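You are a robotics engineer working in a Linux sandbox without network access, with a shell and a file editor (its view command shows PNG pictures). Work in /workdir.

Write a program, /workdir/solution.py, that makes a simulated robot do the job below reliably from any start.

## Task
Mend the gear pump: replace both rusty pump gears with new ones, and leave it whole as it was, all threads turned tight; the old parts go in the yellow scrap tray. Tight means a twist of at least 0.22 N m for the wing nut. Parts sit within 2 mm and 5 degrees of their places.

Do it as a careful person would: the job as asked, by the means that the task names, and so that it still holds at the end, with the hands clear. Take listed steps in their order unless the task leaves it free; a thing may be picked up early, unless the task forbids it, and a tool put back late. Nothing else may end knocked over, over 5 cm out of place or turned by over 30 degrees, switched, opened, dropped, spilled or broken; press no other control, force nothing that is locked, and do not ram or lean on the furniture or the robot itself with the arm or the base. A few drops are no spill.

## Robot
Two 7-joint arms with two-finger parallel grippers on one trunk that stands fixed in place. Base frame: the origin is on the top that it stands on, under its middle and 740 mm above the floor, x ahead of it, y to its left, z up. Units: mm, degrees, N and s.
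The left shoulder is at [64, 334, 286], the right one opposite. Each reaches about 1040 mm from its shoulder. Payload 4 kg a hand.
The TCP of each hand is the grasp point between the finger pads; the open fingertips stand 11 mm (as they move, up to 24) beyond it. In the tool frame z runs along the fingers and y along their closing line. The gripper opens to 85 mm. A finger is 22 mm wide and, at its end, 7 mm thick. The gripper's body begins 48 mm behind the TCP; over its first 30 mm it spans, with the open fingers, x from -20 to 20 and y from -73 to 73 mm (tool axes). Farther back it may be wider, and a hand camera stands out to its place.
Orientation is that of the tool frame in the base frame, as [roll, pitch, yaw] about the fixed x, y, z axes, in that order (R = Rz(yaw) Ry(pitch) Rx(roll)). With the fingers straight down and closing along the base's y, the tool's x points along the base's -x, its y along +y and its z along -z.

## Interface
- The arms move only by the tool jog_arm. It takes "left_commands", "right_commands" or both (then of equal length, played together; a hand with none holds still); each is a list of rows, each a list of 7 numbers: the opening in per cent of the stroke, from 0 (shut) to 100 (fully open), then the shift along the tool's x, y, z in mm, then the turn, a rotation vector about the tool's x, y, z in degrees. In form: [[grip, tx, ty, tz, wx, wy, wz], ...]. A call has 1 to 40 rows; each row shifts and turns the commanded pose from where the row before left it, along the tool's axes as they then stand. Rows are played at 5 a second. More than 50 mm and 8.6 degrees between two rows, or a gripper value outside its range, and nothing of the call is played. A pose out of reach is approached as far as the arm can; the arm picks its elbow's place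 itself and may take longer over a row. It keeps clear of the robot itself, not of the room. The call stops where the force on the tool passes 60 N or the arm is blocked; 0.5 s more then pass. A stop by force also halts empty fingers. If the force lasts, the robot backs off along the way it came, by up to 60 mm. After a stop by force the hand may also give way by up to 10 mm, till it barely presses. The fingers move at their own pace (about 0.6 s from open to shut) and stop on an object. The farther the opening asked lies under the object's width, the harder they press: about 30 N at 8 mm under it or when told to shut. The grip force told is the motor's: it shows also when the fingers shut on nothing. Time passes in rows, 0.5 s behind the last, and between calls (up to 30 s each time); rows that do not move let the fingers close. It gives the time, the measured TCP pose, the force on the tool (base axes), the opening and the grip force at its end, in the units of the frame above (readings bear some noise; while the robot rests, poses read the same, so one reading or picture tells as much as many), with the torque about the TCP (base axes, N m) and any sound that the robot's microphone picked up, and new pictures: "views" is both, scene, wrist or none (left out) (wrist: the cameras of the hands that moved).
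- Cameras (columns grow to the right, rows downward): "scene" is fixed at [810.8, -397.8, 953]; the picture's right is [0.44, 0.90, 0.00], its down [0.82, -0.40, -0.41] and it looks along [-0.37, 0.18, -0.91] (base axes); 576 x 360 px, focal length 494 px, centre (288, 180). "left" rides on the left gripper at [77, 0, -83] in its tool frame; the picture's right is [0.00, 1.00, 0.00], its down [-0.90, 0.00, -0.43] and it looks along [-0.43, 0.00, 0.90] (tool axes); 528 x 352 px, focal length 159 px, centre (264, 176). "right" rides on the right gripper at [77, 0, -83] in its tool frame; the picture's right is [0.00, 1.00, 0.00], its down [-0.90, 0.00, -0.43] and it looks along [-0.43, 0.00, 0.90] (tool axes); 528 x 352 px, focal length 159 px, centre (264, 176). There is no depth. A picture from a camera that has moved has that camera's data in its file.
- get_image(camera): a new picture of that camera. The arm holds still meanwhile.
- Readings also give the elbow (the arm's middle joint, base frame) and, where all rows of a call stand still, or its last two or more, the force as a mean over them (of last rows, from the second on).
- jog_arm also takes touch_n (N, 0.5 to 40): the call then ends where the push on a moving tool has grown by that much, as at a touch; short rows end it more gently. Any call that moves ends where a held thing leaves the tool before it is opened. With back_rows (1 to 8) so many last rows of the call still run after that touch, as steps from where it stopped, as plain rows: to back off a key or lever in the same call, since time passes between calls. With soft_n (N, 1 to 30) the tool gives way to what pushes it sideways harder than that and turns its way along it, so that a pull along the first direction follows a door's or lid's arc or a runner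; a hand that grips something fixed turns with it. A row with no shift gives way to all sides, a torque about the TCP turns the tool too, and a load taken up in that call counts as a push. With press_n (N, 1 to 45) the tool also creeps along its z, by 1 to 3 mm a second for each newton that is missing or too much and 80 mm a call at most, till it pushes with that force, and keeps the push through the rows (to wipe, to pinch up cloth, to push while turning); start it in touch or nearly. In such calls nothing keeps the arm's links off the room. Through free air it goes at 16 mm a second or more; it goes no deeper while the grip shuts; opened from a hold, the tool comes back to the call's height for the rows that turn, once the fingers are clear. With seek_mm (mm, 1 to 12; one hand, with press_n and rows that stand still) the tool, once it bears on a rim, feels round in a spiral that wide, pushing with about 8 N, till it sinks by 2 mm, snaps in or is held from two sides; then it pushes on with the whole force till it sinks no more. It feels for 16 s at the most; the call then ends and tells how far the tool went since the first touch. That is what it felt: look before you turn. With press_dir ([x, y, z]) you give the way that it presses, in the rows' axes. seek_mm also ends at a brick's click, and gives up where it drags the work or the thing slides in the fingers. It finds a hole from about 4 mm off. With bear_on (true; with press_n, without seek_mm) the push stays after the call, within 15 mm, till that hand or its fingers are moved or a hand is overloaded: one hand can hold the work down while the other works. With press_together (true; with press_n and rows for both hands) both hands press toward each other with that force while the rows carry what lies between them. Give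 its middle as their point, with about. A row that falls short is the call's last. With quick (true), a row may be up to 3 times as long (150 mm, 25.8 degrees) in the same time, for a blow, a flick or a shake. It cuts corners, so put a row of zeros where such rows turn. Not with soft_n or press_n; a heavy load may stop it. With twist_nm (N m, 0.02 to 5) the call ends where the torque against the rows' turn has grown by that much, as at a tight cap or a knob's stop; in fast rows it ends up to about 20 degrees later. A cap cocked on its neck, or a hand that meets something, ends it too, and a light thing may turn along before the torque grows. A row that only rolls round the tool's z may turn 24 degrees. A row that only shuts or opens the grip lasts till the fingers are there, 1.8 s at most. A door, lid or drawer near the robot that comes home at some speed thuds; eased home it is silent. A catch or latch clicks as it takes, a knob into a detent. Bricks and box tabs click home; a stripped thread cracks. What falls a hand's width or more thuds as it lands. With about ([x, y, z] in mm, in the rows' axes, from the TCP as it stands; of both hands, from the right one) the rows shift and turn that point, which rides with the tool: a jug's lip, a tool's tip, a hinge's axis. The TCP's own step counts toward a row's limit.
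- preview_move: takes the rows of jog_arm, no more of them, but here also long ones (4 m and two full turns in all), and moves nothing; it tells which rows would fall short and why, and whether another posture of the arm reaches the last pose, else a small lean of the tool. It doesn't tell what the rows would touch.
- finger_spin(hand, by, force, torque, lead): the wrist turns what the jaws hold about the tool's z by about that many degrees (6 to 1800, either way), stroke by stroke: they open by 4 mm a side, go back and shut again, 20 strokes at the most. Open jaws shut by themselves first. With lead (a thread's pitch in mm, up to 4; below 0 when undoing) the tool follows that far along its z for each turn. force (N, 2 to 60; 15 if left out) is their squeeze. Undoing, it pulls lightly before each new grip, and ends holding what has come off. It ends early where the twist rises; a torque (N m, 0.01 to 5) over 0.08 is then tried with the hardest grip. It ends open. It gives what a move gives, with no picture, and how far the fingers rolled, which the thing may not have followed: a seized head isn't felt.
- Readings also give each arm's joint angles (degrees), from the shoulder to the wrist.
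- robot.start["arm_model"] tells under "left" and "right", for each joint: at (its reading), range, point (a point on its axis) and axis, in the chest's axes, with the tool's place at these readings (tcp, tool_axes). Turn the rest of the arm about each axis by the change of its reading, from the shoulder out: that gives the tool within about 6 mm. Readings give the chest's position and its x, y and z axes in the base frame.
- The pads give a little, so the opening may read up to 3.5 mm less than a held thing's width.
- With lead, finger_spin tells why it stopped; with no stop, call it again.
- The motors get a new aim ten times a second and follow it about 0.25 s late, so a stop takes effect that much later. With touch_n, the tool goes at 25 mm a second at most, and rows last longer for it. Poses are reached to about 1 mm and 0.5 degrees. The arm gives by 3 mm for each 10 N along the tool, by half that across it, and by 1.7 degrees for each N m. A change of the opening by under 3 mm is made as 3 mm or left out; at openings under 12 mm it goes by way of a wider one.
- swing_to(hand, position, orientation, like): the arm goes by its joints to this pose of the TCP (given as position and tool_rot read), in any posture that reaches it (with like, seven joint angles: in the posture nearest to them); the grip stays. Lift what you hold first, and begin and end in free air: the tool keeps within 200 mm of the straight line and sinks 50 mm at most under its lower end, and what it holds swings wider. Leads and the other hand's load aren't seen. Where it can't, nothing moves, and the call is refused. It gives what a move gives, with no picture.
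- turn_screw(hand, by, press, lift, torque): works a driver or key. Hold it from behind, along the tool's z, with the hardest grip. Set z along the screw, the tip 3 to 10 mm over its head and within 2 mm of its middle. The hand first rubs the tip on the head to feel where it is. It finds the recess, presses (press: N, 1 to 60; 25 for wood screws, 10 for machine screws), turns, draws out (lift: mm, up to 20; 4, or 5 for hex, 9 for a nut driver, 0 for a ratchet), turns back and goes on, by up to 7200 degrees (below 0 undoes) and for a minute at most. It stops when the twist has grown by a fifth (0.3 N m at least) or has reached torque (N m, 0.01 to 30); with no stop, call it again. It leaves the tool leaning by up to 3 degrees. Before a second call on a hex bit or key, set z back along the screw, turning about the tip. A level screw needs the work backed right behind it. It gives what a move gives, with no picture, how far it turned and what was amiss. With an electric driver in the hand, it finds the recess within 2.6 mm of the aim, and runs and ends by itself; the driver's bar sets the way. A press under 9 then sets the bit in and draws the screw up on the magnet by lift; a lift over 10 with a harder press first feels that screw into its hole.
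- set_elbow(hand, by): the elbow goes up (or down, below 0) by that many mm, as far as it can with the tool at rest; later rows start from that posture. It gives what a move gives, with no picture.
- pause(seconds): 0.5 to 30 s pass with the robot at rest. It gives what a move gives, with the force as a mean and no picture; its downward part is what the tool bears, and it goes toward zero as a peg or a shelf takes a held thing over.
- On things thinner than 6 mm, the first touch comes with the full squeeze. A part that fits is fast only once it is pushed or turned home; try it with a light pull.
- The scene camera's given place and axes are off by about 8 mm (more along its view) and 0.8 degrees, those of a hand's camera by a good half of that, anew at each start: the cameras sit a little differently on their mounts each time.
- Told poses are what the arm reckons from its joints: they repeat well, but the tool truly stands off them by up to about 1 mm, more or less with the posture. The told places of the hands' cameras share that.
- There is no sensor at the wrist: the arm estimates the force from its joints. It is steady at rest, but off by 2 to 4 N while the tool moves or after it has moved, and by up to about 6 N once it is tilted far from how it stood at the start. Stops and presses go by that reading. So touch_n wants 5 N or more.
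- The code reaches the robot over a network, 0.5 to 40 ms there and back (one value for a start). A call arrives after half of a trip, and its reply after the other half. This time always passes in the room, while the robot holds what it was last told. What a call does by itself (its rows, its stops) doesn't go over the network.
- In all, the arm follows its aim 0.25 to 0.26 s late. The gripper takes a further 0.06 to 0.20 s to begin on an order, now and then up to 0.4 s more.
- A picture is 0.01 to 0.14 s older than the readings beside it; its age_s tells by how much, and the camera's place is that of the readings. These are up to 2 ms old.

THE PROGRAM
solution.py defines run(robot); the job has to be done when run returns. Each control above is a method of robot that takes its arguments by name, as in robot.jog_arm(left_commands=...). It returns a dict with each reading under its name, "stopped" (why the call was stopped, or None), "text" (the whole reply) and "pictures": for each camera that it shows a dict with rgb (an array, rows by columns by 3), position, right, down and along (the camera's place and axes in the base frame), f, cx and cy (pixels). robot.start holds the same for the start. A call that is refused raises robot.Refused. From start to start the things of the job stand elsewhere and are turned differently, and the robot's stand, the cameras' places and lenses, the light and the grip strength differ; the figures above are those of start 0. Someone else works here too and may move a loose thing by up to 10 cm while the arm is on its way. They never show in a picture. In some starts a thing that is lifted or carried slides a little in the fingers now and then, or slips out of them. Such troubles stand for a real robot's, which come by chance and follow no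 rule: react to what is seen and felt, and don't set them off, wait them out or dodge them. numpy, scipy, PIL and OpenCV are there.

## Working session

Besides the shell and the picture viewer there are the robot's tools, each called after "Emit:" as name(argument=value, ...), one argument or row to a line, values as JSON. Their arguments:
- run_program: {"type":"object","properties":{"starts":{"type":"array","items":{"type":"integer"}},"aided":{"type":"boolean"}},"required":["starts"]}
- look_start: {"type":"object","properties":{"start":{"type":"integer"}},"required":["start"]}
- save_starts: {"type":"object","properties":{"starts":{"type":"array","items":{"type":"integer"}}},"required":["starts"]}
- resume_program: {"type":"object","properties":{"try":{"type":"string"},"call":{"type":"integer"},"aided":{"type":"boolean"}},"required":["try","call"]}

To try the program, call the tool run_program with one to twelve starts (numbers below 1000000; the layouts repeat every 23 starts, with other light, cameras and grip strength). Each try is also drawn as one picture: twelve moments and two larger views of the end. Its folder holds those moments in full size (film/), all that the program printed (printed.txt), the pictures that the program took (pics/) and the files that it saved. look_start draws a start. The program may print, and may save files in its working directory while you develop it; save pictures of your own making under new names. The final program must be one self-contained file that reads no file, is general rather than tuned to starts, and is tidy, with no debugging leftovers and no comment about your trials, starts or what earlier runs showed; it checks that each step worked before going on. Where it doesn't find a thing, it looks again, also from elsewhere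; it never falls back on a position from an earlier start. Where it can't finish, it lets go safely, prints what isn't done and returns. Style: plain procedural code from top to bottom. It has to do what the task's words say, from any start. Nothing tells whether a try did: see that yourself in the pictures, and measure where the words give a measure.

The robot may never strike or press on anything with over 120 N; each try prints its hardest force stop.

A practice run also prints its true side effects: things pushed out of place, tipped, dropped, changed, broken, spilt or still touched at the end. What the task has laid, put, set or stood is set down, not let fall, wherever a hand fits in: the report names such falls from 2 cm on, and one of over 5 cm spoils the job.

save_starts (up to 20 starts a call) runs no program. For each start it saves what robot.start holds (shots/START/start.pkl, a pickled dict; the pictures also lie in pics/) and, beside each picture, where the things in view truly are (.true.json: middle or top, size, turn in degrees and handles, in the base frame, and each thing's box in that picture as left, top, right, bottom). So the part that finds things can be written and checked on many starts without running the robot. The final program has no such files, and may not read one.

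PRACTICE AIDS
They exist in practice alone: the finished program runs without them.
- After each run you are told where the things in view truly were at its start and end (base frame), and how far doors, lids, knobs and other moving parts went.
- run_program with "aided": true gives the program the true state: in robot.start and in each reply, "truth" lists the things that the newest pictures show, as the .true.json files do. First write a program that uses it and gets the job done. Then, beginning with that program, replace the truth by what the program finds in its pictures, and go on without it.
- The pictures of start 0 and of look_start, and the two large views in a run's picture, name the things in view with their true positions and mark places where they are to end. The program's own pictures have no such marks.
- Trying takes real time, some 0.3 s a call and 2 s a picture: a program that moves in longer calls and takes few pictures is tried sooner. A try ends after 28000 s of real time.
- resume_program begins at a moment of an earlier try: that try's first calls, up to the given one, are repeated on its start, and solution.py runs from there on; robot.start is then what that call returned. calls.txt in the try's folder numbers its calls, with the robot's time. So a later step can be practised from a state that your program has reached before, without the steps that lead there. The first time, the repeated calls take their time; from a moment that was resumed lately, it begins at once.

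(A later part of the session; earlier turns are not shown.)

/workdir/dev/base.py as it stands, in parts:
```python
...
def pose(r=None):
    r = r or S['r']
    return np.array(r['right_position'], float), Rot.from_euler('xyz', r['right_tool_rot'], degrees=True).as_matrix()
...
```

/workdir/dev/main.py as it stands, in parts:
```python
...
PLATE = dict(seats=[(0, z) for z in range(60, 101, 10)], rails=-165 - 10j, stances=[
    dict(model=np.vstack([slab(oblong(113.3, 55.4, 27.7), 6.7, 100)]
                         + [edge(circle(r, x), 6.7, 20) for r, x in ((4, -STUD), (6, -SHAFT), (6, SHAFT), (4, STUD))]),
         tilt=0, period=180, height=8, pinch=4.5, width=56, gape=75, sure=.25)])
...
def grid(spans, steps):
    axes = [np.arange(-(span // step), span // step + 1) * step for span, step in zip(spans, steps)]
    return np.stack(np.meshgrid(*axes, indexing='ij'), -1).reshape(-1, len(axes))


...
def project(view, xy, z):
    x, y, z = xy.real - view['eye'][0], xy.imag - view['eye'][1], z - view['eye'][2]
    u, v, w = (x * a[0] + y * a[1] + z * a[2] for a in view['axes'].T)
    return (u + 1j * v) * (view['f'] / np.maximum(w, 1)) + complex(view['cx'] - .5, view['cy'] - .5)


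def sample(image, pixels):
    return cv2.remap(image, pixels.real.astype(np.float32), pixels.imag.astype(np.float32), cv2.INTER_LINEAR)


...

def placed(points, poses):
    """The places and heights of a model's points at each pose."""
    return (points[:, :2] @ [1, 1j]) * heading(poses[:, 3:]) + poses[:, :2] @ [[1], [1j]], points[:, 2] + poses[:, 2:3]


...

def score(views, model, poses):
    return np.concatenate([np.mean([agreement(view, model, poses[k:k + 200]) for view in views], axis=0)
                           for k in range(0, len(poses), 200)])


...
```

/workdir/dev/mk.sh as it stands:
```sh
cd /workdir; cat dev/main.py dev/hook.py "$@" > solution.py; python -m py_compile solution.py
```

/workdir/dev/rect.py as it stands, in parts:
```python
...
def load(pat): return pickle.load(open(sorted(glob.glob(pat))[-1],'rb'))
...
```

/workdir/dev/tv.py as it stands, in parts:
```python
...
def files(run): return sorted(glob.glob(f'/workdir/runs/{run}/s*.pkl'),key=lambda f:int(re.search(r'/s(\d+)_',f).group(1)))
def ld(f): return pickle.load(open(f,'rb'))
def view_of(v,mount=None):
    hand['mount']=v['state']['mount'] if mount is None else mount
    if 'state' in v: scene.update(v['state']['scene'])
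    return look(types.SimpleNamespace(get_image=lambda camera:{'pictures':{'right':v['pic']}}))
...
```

View /workdir/runs/027_start1034/film.png

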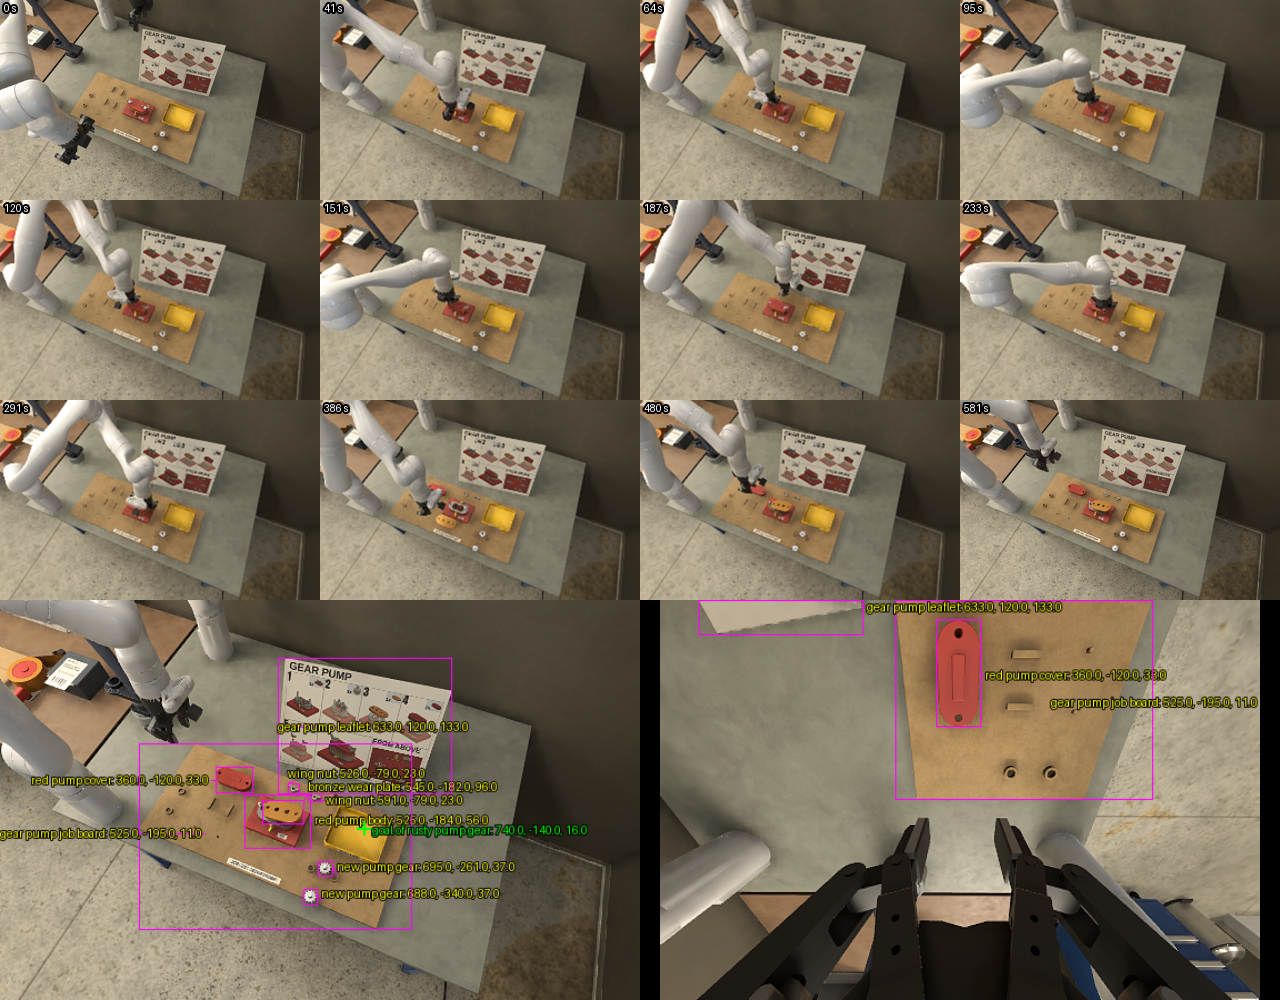

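```bash
cd /workdir && cat dev/tv.py dev/vw.py; ls runs/027_start1034 | head -70
```

```text
import sys; sys.path.insert(0,'/workdir/dev')
import pickle,re,glob,time,types
from rect import sheet
import main
from main import *
np.set_printoptions(precision=2,suppress=True,linewidth=200)
def files(run): return sorted(glob.glob(f'/workdir/runs/{run}/s*.pkl'),key=lambda f:int(re.search(r'/s(\d+)_',f).group(1)))
def ld(f): return pickle.load(open(f,'rb'))
def view_of(v,mount=None):
    hand['mount']=v['state']['mount'] if mount is None else mount
    if 'state' in v: scene.update(v['state']['scene'])
    return look(types.SimpleNamespace(get_image=lambda camera:{'pictures':{'right':v['pic']}}))
RUNS=['011_start1','011_start3','012_start2','012_start4','012_start5','012_start6']
def draw(view, model, pose, box=330, pad=12):
    xy,z = placed(model[:,0], np.array([pose], float)); uv = project(view, xy,z)[0]; uv=np.c_[uv.real,uv.imag]
    e=local(pose,spot(view['eye'])); seen = ((np.r_[e.real,e.imag,view['eye'][2]-pose[2]]-model[:,0])*model[:,2]).sum(1)>0
    lo = np.clip(uv.min(0) - pad, 0, [500, 330]).astype(int); hi = np.clip(uv.max(0) + pad, lo + 10, [528, 352]).astype(int)
    k = box / max(hi - lo)
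    im = cv2.resize(view['rgb'][lo[1]:hi[1], lo[0]:hi[0], ::-1], None, fx=k, fy=k, interpolation=cv2.INTER_CUBIC)
    for u in uv[seen]:
        q = np.round((u - lo + .5) * k - .5).astype(int)
        if 0 <= q[0] < im.shape[1] and 0 <= q[1] < im.shape[0]: cv2.circle(im, tuple(map(int, q)), 1, (255, 255, 0), -1)
    return im
def axis_err(d1,d2,depths=(30,60,110,140)):
    a=np.radians(25.5); M=np.array([[0,1,0],[-np.cos(a),0,-np.sin(a)],[-np.sin(a),0,np.cos(a)]]).T; C=np.array([77.4,0,-82.2]); out=[]
    c=[(C+M@d[:3],M@Rotation.from_rotvec(d[3:],degrees=True).as_matrix()) for d in(d1,d2)]
    for z in depths:
        r=c[1][1]@(c[0][1].T@(np.array([0,0,z])-c[0][0])); out.append((c[1][0]+r*(z-c[1][0][2])/r[2])[:2])
    return np.array(out).T
import sys, pickle, cv2, numpy as np
# usage: vw.py scale cols file[:x0,y0,x1,y1] ...
sc=float(sys.argv[1]); cols=int(sys.argv[2]); ims=[]
for a in sys.argv[3:]:
    f,*c=a.split(":"); import glob; f=sorted(glob.glob(f))[-1]
    im = pickle.load(open(f,'rb'))['pic']['rgb'][...,::-1] if f.endswith('pkl') else cv2.imread(f)
    if c:
        x0,y0,x1,y1=map(int,c[0].split(',')); im=im[y0:y1,x0:x1]
    ims.append(cv2.resize(im,None,fx=sc,fy=sc,interpolation=cv2.INTER_CUBIC))
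h=max(i.shape[0] for i in ims); w=max(i.shape[1] for i in ims)
ims=[np.pad(i,((0,h-i.shape[0]),(0,w-i.shape[1]),(0,0))) for i in ims]
while len(ims)%cols: ims.append(ims[0]*0)
cv2.imwrite('/workdir/v/m.png',np.vstack([np.hstack(ims[i:i+cols]) for i in range(0,len(ims),cols)]))
calls.txt
film
film.png
log.txt
pics
printed.txt
s001_search-peer.pkl
s002_search-peer.pkl
s003_sight-peer.pkl
s004_take_off-pick.pkl
s005_search-peer.pkl
s006_search-peer.pkl
s007_sight-peer.pkl
s008_search-peer.pkl
s009_search-peer.pkl
s010_sight-peer.pkl
s011_take_off-pick.pkl
s012_sight-peer.pkl
s013_sight-peer.pkl
s014_pick_upright-pick.pkl
s015_search-peer.pkl
s016_search-peer.pkl
s017_search-peer.pkl
s018_search-peer.pkl
s019_search-peer.pkl
s020_search-peer.pkl
s021_search-peer.pkl
s022_search-peer.pkl
s023_search-peer.pkl
s024_search-peer.pkl
s025_search-peer.pkl
s026_search-peer.pkl
s027_search-peer.pkl
s028_search-peer.pkl
s029_search-peer.pkl
s030_search-peer.pkl
s031_search-peer.pkl
s032_search-peer.pkl
s033_search-peer.pkl
s034_search-peer.pkl
s035_search-peer.pkl
s036_search-peer.pkl
s037_search-peer.pkl
s038_search-peer.pkl
s039_search-peer.pkl
s040_search-peer.pkl
s041_search-peer.pkl
s042_search-peer.pkl
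s043_search-peer.pkl
s044_search-peer.pkl
s045_search-peer.pkl
s046_search-peer.pkl
solution.py
```

```bash
cd /workdir; R=runs/027_start1034; python dev/vw.py 1.2 2 $R/s015_* $R/s016_* $R/s026_* $R/s040_*; python - <<'E'
import pickle,glob
v=pickle.load(open(glob.glob('/workdir/runs/027_start1034/s026_*')[0],'rb'))
for t in v['truth']: print(t)
E
```

```text
{'name': 'new pump gear', 'centre': [695.0, -261.0, 37.0], 'size': [34.0, 34.0, 49.0], 'yaw': 119.0, 'tilt': 0, 'foot_top_z': [12.0, 61.0]}
{'name': 'new pump gear', 'centre': [688.0, -340.0, 37.0], 'size': [34.0, 34.0, 49.0], 'yaw': 130.0, 'tilt': 0, 'foot_top_z': [12.0, 61.0]}
{'name': 'bronze wear plate', 'centre': [545.0, -182.0, 96.0], 'size': [114.0, 56.0, 8.0], 'yaw': 1.0, 'tilt': 19, 'foot_top_z': [72.0, 121.0]}
{'name': 'red pump cover', 'centre': [360.0, -120.0, 33.0], 'size': [108.0, 50.0, 21.0], 'yaw': 0.0, 'tilt': 0, 'foot_top_z': [22.0, 43.0]}
{'name': 'wing nut', 'centre': [526.0, -79.0, 23.0], 'size': [38.0, 16.0, 22.0], 'yaw': -13.0, 'tilt': 0, 'foot_top_z': [12.0, 34.0]}
{'name': 'wing nut', 'centre': [591.0, -79.0, 23.0], 'size': [38.0, 16.0, 22.0], 'yaw': 1.0, 'tilt': 0, 'foot_top_z': [12.0, 34.0]}
{'name': 'scrap', 'top': [740.0, -140.0, 16.0], 'size': [144.0, 114.0], 'yaw': 0.0}
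{'name': 'red pump body', 'centre': [525.0, -184.0, 56.0], 'size': [150.0, 104.0, 88.0], 'yaw': 0.0, 'tilt': 0, 'foot_top_z': [12.0, 100.0]}
{'name': 'gear pump job board', 'centre': [525.0, -195.0, 11.0], 'size': [680.0, 300.0, 22.0], 'yaw': 0.0, 'tilt': 0, 'foot_top_z': [0.0, 22.0]}
{'name': 'yellow scrap tray', 'centre': [740.0, -140.0, 26.0], 'size': [150.0, 120.0, 28.0], 'yaw': 0.0, 'tilt': 0, 'foot_top_z': [12.0, 40.0]}
{'name': 'gear pump leaflet', 'centre': [633.0, 120.0, 133.0], 'size': [420.0, 193.0, 265.0], 'yaw': 8.0, 'tilt': 0, 'foot_top_z': [0.0, 265.0]}
```

View /workdir/v/m.png

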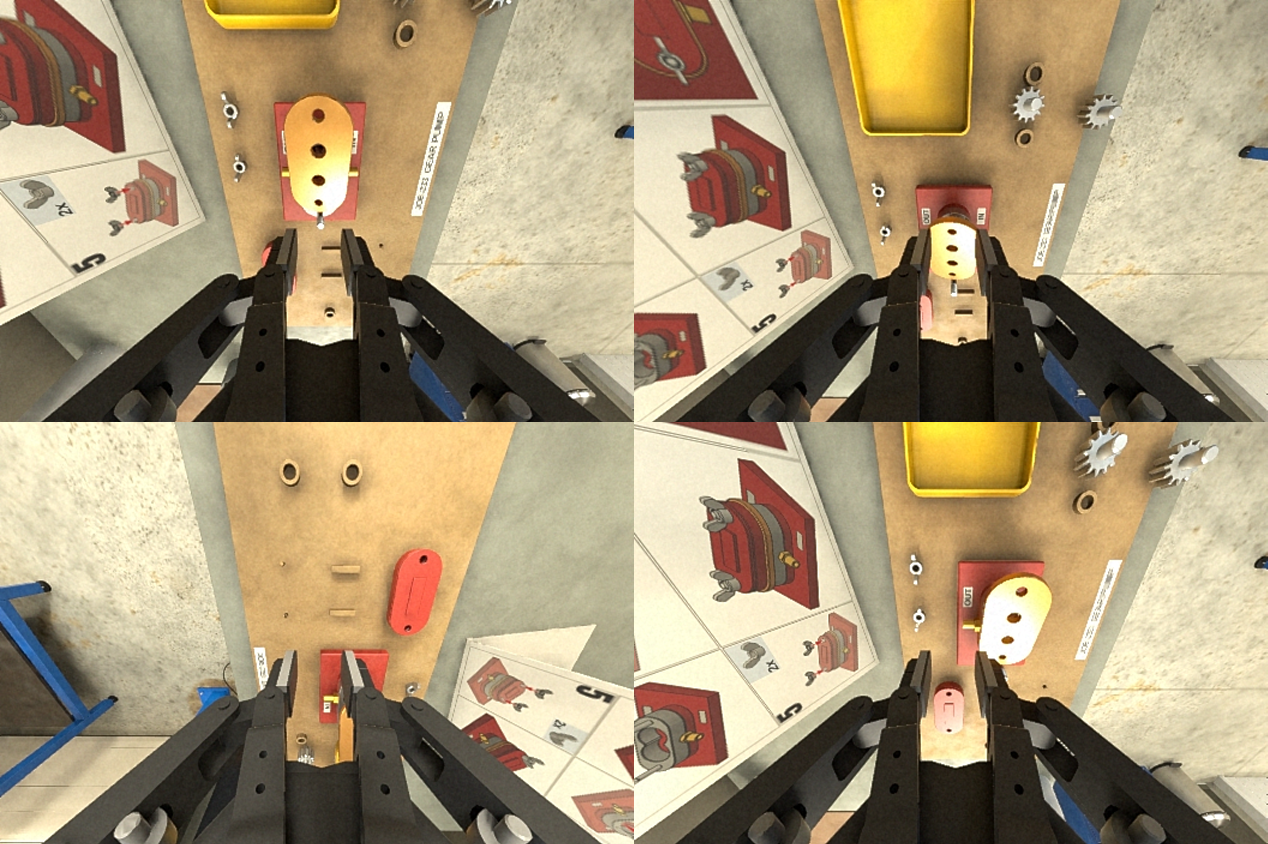

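```bash
cd /workdir && for d in runs/01[0-9]_* runs/02[3-6]_*; do [ -f $d/log.txt ] && grep -B1 -E "!! recover" $d/log.txt | grep -E "left the|!!" | sed "s|^|$(basename $d) |" | cut -c1-170; done | grep -v "^023" | head -60
```

```text
016_start8  436.6 !! recover new gear [ 589.1 -246.9   74.4    5.8    0.2    0.1] 28.0
019_start2  163.6   jog rise_to-move [473.1, -297.2, 149.4] [0.5, 1.3, -0.8] 0.01 15.1 ['stopped in row 5 (right hand): the held thing left the tool; the commanded pose i
019_start2  165.1 !! recover new gear [ 473.1 -297.2  133.4  -44.5    0.    -0.2] 15.1
019_start2  167.6 !! recover new gear [435.1 -97.5 133.5  -0.3  -0.   -0.3] 0.0
019_start2  266.1 !! recover new gear [ 485.4 -270.2   31.5 -125.4   -0.2    0. ] 37.2
019_start2  357.4 !! recover new gear [ 476.1 -327.    71.2  -88.8    0.    -0.1] 47.3
019_start2  374.8 !! recover new gear [ 470.5 -334.8   71.2  -50.7    0.2   -0.1] 47.6
019_start2  391.1 !! recover new gear [ 470.2 -334.3   70.2  -67.1    0.    -0. ] 47.6
019_start2  425.6 !! recover new gear [ 532.4 -223.5   74.9   -6.6   -0.2    0.3] 47.6
019_start2  445.2 !! recover new gear [ 532.1 -223.4   74.8   -6.5    0.1    0.2] 47.6
019_start2  465.2 !! recover new gear [ 532.4 -223.6   75.1   -6.6   -0.2   -0. ] 47.6
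019_start2  485.2 !! recover new gear [ 532.4 -222.8   74.9   -6.8    0.     0.1] 47.6
019_start2  504.5 !! recover new gear [ 530.8 -222.4   91.8   -6.3    0.2   -0.1] 47.6
019_start2  523.6 !! recover new gear [ 532.2 -222.6   74.3   -6.7   -0.1    0.1] 46.8
024_start1019  356.5   jog set_down-move [308.9, -121.7, 71.3] [-0.2, 0.9, -0.9] 0.31 5.7 ['stopped in row 7 (right hand): the held thing left the tool; the commanded pos
024_start1019  359.6 !! recover cover [ 309.  -121.7   55.3 -179.6    0.2   -0.1] 5.7
024_start1019  483.1 !! recover rusty gear [ 646.7 -144.3   68.2 -180.     0.3   -0.1] 11.9
024_start1019  496.5 !! recover rusty gear [ 541.2  -77.3   64.5 -179.7    0.1   -0.1] 11.9
024_start1019  509.5 !! recover rusty gear [ 541.   -77.4   64.7 -179.8    0.2   -0.1] 11.9
024_start1019  522.6 !! recover rusty gear [ 542.   -77.    64.5 -179.9    0.     0. ] 11.9
024_start1019  535.4 !! recover rusty gear [ 540.9  -77.5   64.3 -179.9    0.     0. ] 11.9
024_start1019  548.6 !! recover rusty gear [ 541.7  -77.1   64.3 -179.9    0.     0. ] 11.9
024_start1021  505.9 !! recover new gear [ 621.8 -340.7   74.7 -188.3    0.1    0. ] 29.0
025_start1019  479.3 !! recover new gear [ 564.8 -319.7   75.  -165.5   -0.1    0.2] 28.9
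025_start1019  514.9 !! recover new gear [ 634.9 -311.2   57.8    2.5    0.2    0.3] 55.9
025_start1019  543.0 !! recover new gear [ 634.4 -312.2   57.6    5.3    0.1    0.1] 55.9
025_start1023  596.2 !! recover cover [ 523.4 -184.7  121.8 -180.5    0.3    0.1] 50.0
025_start1025   75.6   jog set_down-move [474.1, -78.3, 170.9] [-2.5, -1.9, 1.4] 0.1 0.0 ['stopped in row 1 (right hand): the held thing left the tool; the commanded pose
025_start1025   76.0 !! recover new gear [ 474.1  -78.3  154.9 -179.6   -0.     0.1] 0.0
025_start1025   89.1   jog rise_to-move [477.2, -78.5, 99.0] [-2.6, -0.6, -1.4] -0.08 0.0 ['stopped in row 6 (right hand): the held thing left the tool; the commanded pos
025_start1025   90.6 !! recover new gear [ 477.2  -78.5   83.  -176.5   -0.1   -0. ] 0.0
026_start1013  598.0   jog rise_to-move [308.6, -119.9, 76.1] [0.7, -0.5, 2.7] -0.04 39.7 ['stopped in row 6 (right hand): the held thing left the tool; the commanded pos
026_start1013  599.6 !! recover cover [ 308.7 -119.8   60.1 -180.6    0.2   -0.2] 39.7
026_start1028  770.8 !! recover wing nut [ 409.2  -77.6   48.  -196.9   -0.2    0. ] 32.0
026_start1028  786.8 !! recover wing nut [ 337.5  -86.7   29.4 -199.2    0.2    0.2] 32.0
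026_start1029  178.6   jog set_down-move [475.3, -79.2, 101.2] [1.0, -1.1, 1.4] 0.21 0.0 ['stopped in row 5 (right hand): the held thing left the tool; the commanded pose
026_start1029  180.5 !! recover wing nut [ 475.3  -79.2   85.2 -180.    -0.1    0.1] 0.0
026_start1029  535.5 !! recover new gear [ 751.3 -231.9   74.1 -170.5    1.9    0.1] 28.7
026_start1029  701.5   jog carry-move [404.0, -192.9, 133.9] [1.8, -0.5, 1.1] 0.12 3.6 ['stopped in row 5 (right hand): the held thing left the tool; the commanded pose i
026_start1029  702.8 !! recover wear plate [ 403.9 -193.   117.9 -179.5   -0.3    0.3] 3.6
026_start1030  495.6 !! recover new gear [ 750.8 -269.2   75.2 -191.8    0.     0.1] 28.7
026_start1034  377.1   jog carry-move [438.1, -194.3, 134.6] [-0.2, 0.9, -0.1] 0.06 0.0 ['stopped in row 4 (right hand): the held thing left the tool; the commanded pose 
026_start1034  378.5 !! recover wear plate [ 438.1 -194.3  118.6 -180.     0.1    0. ] 0.0
026_start1034  394.1 !! recover wear plate [ 464.2 -265.4   31.8 -179.1   -0.1   -0.7] 65.3
026_start1034  408.8 !! recover wear plate [ 491.7 -265.7   31.7 -179.4   -0.1   -0.8] 65.3
026_start1034  424.6 !! recover wear plate [ 464.  -265.5   26.2 -179.1    0.    -0.2] 85.2
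026_start1034  439.3 !! recover wear plate [ 491.3 -266.2   29.  -179.     0.3   -0.5] 75.1
026_start1034  452.2 !! recover wear plate [ 517.9 -266.5   45.  -179.2    0.1   -0.1] 65.3
```

```bash
cd /workdir && cp dev/main.py dev/main_v7.py && python - <<'E'
s=open('dev/main.py').read()
old=s[s.index('def placed(points, poses):'):s.index('def score(views')]
new='''def axes_at(poses):
    return Rotation.from_euler('ZYX'[:poses.shape[1] - 3], poses[:, 3:], degrees=True).as_matrix()


def placed(points, poses):
    """The places and heights of a model's points at each pose."""
    x, y, z = (axes_at(poses) @ points.T + poses[:, :3, None]).transpose(1, 0, 2)
    return x + 1j * y, z


def agreement(view, model, poses):
    """How well a view follows the model's edges at each pose, 1 at best; less where they leave its mask."""
    points, ways, faces = model.transpose(1, 0, 2)
    pixels = project(view, *placed(points, poses))
    slope = (project(view, *placed(points + ways, poses)) - pixels) ** 2
    field = sample(view['field'], 2 * pixels + .5 + .5j)
    fit = (field[..., 0] * slope.real + field[..., 1] * slope.imag) / (np.abs(slope) + 1e-9)
    eye = np.einsum('ni,nij->nj', view['eye'] - poses[:, :3], axes_at(poses))
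    seen = eye @ faces.T > (points * faces).sum(1)
    marks = (fit * seen).sum(1) / np.maximum(seen.sum(1), 1)
    return marks + .5 * (sample(view['mask'], pixels).mean(1) - 1) if 'mask' in view else marks


'''
s=s.replace(old,new)
open('dev/main.py','w').write(s)
E
cat > dev/t20.py <<'E'
from tv import *
import main_v7
F=files('027_start1034')
vs=[view_of(ld(f)) for f in F]
for k,v in enumerate(vs[14:]): print(k+15, v['eye'].round(), project(v,np.array(545-182j),96.).round())
m=PLATE['stances'][0]['model']; poses=np.array([545,-182,90,0.])+grid([20,20,20,20],[4,4,4,4])
t=time.time(); a=score([vs[14]],m,poses); print(len(poses),len(m),time.time()-t)
t=time.time(); b=main_v7.score([vs[14]],m,poses); print(time.time()-t, abs(a-b).max())
E
cd dev && python t20.py
```

```text
15 [ 583. -179.  273.] (266+138j)
16 [ 684. -180.  272.] (266+211j)
17 [ 538. -181.  233.] (266+90j)
18 [ 473. -180.  273.] (268-1j)
19 [ 544. -180.  232.] (267+97j)
20 [ 624. -237.  273.] (218+171j)
21 [ 534. -165.  233.] (286+82j)
22 [ 794. -237.  271.] (230+264j)
23 [ 776. -168.  233.] (273+281j)
24 [ 454. -238.  272.] (191-35j)
25 [ 547. -172.  230.] (276+100j)
26 [ 299. -242.  272.] (298+262j)
27 [ 624. -122.  272.] (313+172j)
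28 [ 794. -122.  272.] (299+264j)
29 [ 720. -229.  233.] (224+255j)
30 [ 453. -122.  273.] (343-34j)
31 [ 547. -192.  232.] (251+102j)
32 [ 324. -122.  273.] (415-510j)
33 [ 625. -237.  272.] (217+171j)
34 [ 534. -165.  232.] (287+83j)
35 [ 794. -236.  273.] (230+264j)
36 [ 775. -168.  232.] (273+281j)
37 [ 454. -237.  272.] (191-37j)
38 [ 547. -173.  231.] (275+101j)
39 [ 298. -241.  271.] (299+263j)
40 [ 624. -122.  271.] (313+171j)
41 [ 541. -183.  232.] (263+93j)
42 [ 795. -121.  272.] (299+264j)
43 [ 740. -230.  233.] (225+265j)
44 [ 454. -122.  272.] (344-36j)
45 [ 546. -191.  231.] (251+100j)
46 [ 324. -122.  272.] (417-517j)
14641 280 0.17713713645935059
0.159468412399292 3.747002708109903e-15
```

```bash
cd /workdir && cat > dev/t21.py <<'E'
from tv import *
def softened(views, blur):
    return [dict(view, field=cv2.GaussianBlur(view['field'], (0, 0), blur)) for view in views]
def askew_fit(views, model, xy, verbose=True):
    steps = np.array([10, 10, 14, 12, 15, 25])
    poses = [xy.real, xy.imag, 56, 0, 0, 0] + grid([70, 70, 42, 90, 30, 50], steps)
    dice = np.random.default_rng(0)
    for blur, every, keep, share in ((8, 7, 1000, .4), (5, 5, 300, .3), (3, 3, 100, .2), (2, 2, 50, .12), (1, 1, 20, .07), (.1, 1, 10, .04), (.1, 1, 10, .02)):
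        t=time.time()
        marks = score(softened(views, blur), model[::every], poses)
        best = poses[np.argsort(-marks)[:keep]]
        if verbose: print(len(poses), best[0], round(marks.max(),3), round(time.time()-t,1))
        poses = np.vstack([best, (best[:, None] + share * steps * dice.normal(size=(keep, 60, 6))).reshape(-1, 6)])
    return best[0], marks.max()
if __name__=='__main__':
    F=files('027_start1034')
    vs=[view_of(ld(F[k-1])) for k in (15,20,27,17)]
    m=PLATE['stances'][0]['model']
    print(askew_fit(vs,m,520-170j))
    print(askew_fit(vs[1:3],m,580-220j))
E
cd dev && python t21.py
```

```text
590625 [ 550. -180.   98.    0.  -30.    0.] 0.133 15.3
61000 [ 547.64 -181.07   96.56   -1.5   -19.5    -7.94] 0.228 1.8
18300 [ 547.55 -181.56   94.22   -0.48  -15.35   -0.77] 0.329 0.7
6100 [ 546.84 -182.11   92.38    0.12  -18.01   -8.15] 0.459 0.3
3050 [ 547.15 -181.57   93.75    0.17  -18.47   -8.94] 0.56 0.2
1220 [ 546.84 -181.53   92.7     0.17  -18.06   -6.45] 0.616 0.1
610 [ 546.92 -181.54   93.42    0.56  -17.9    -6.24] 0.622 0.1
(array([ 546.92, -181.54,   93.42,    0.56,  -17.9 ,   -6.24]), np.float64(0.6223345201177929))
590625 [ 550. -180.   98.    0.  -15.    0.] 0.148 7.5
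61000 [ 546.53 -181.67   91.64   -5.63  -18.44   -5.77] 0.224 0.9
18300 [ 601.35 -186.12   20.76  -86.43  -20.76   85.93] 0.353 0.3
6100 [ 546.45 -182.59   92.7     0.96  -18.76   -7.75] 0.46 0.1
3050 [ 546.98 -181.76   94.46    0.99  -19.01   -6.68] 0.576 0.1
1220 [ 547.27 -182.25   93.98    0.29  -18.43   -8.94] 0.648 0.0
610 [ 547.24 -181.94   94.07    0.38  -18.39   -6.23] 0.657 0.0
(array([ 547.24, -181.94,   94.07,    0.38,  -18.39,   -6.23]), np.float64(0.6568222730316451))
```

```bash
cd /workdir && for d in runs/02[4-6]_*; do echo -n "$(basename $d) "; grep -E "sight (plate|cover)" $d/log.txt | sed 's/.*sight \([a-z]*\) .*\] \([0-9.]*\).*/\1:\2/' | tr '\n' ' '; echo; done
```

```text
024_start1019 cover:0.46 cover:0.47 cover:0.48 plate:0.63 
024_start1021 cover:0.53 plate:0.68 plate:0.69 cover:0.51 
024_start1022 cover:0.55 plate:0.70 plate:0.70 cover:0.55 
025_start1019 cover:0.48 plate:0.64 plate:0.64 cover:0.48 
025_start1023 cover:0.58 plate:0.71 plate:0.71 cover:0.58 cover:0.57 
025_start1024 cover:0.51 plate:0.68 plate:0.67 cover:0.51 
025_start1025 cover:0.55 plate:0.71 plate:0.69 cover:0.54 
025_start1026 cover:0.53 plate:0.66 plate:0.66 cover:0.51 
025_start1027 cover:0.49 plate:0.64 plate:0.65 cover:0.49 
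026_start1013 cover:0.56 plate:0.78 plate:0.77 cover:0.56 cover:0.55 cover:0.57 
026_start1028 cover:0.54 plate:0.77 plate:0.76 cover:0.53 
026_start1029 cover:0.59 plate:0.80 plate:0.78 plate:0.69 plate:0.78 cover:0.61 
026_start1030 cover:0.56 plate:0.80 plate:0.79 cover:0.56 
026_start1031 cover:0.53 plate:0.75 plate:0.74 cover:0.52 
026_start1032 cover:0.57 plate:0.78 plate:0.78 cover:0.57 
026_start1033 cover:0.59 plate:0.80 plate:0.80 cover:0.60 
026_start1034 cover:0.60 plate:0.78 plate:0.79 plate:0.78 plate:0.79 plate:0.79 plate:0.79 
```

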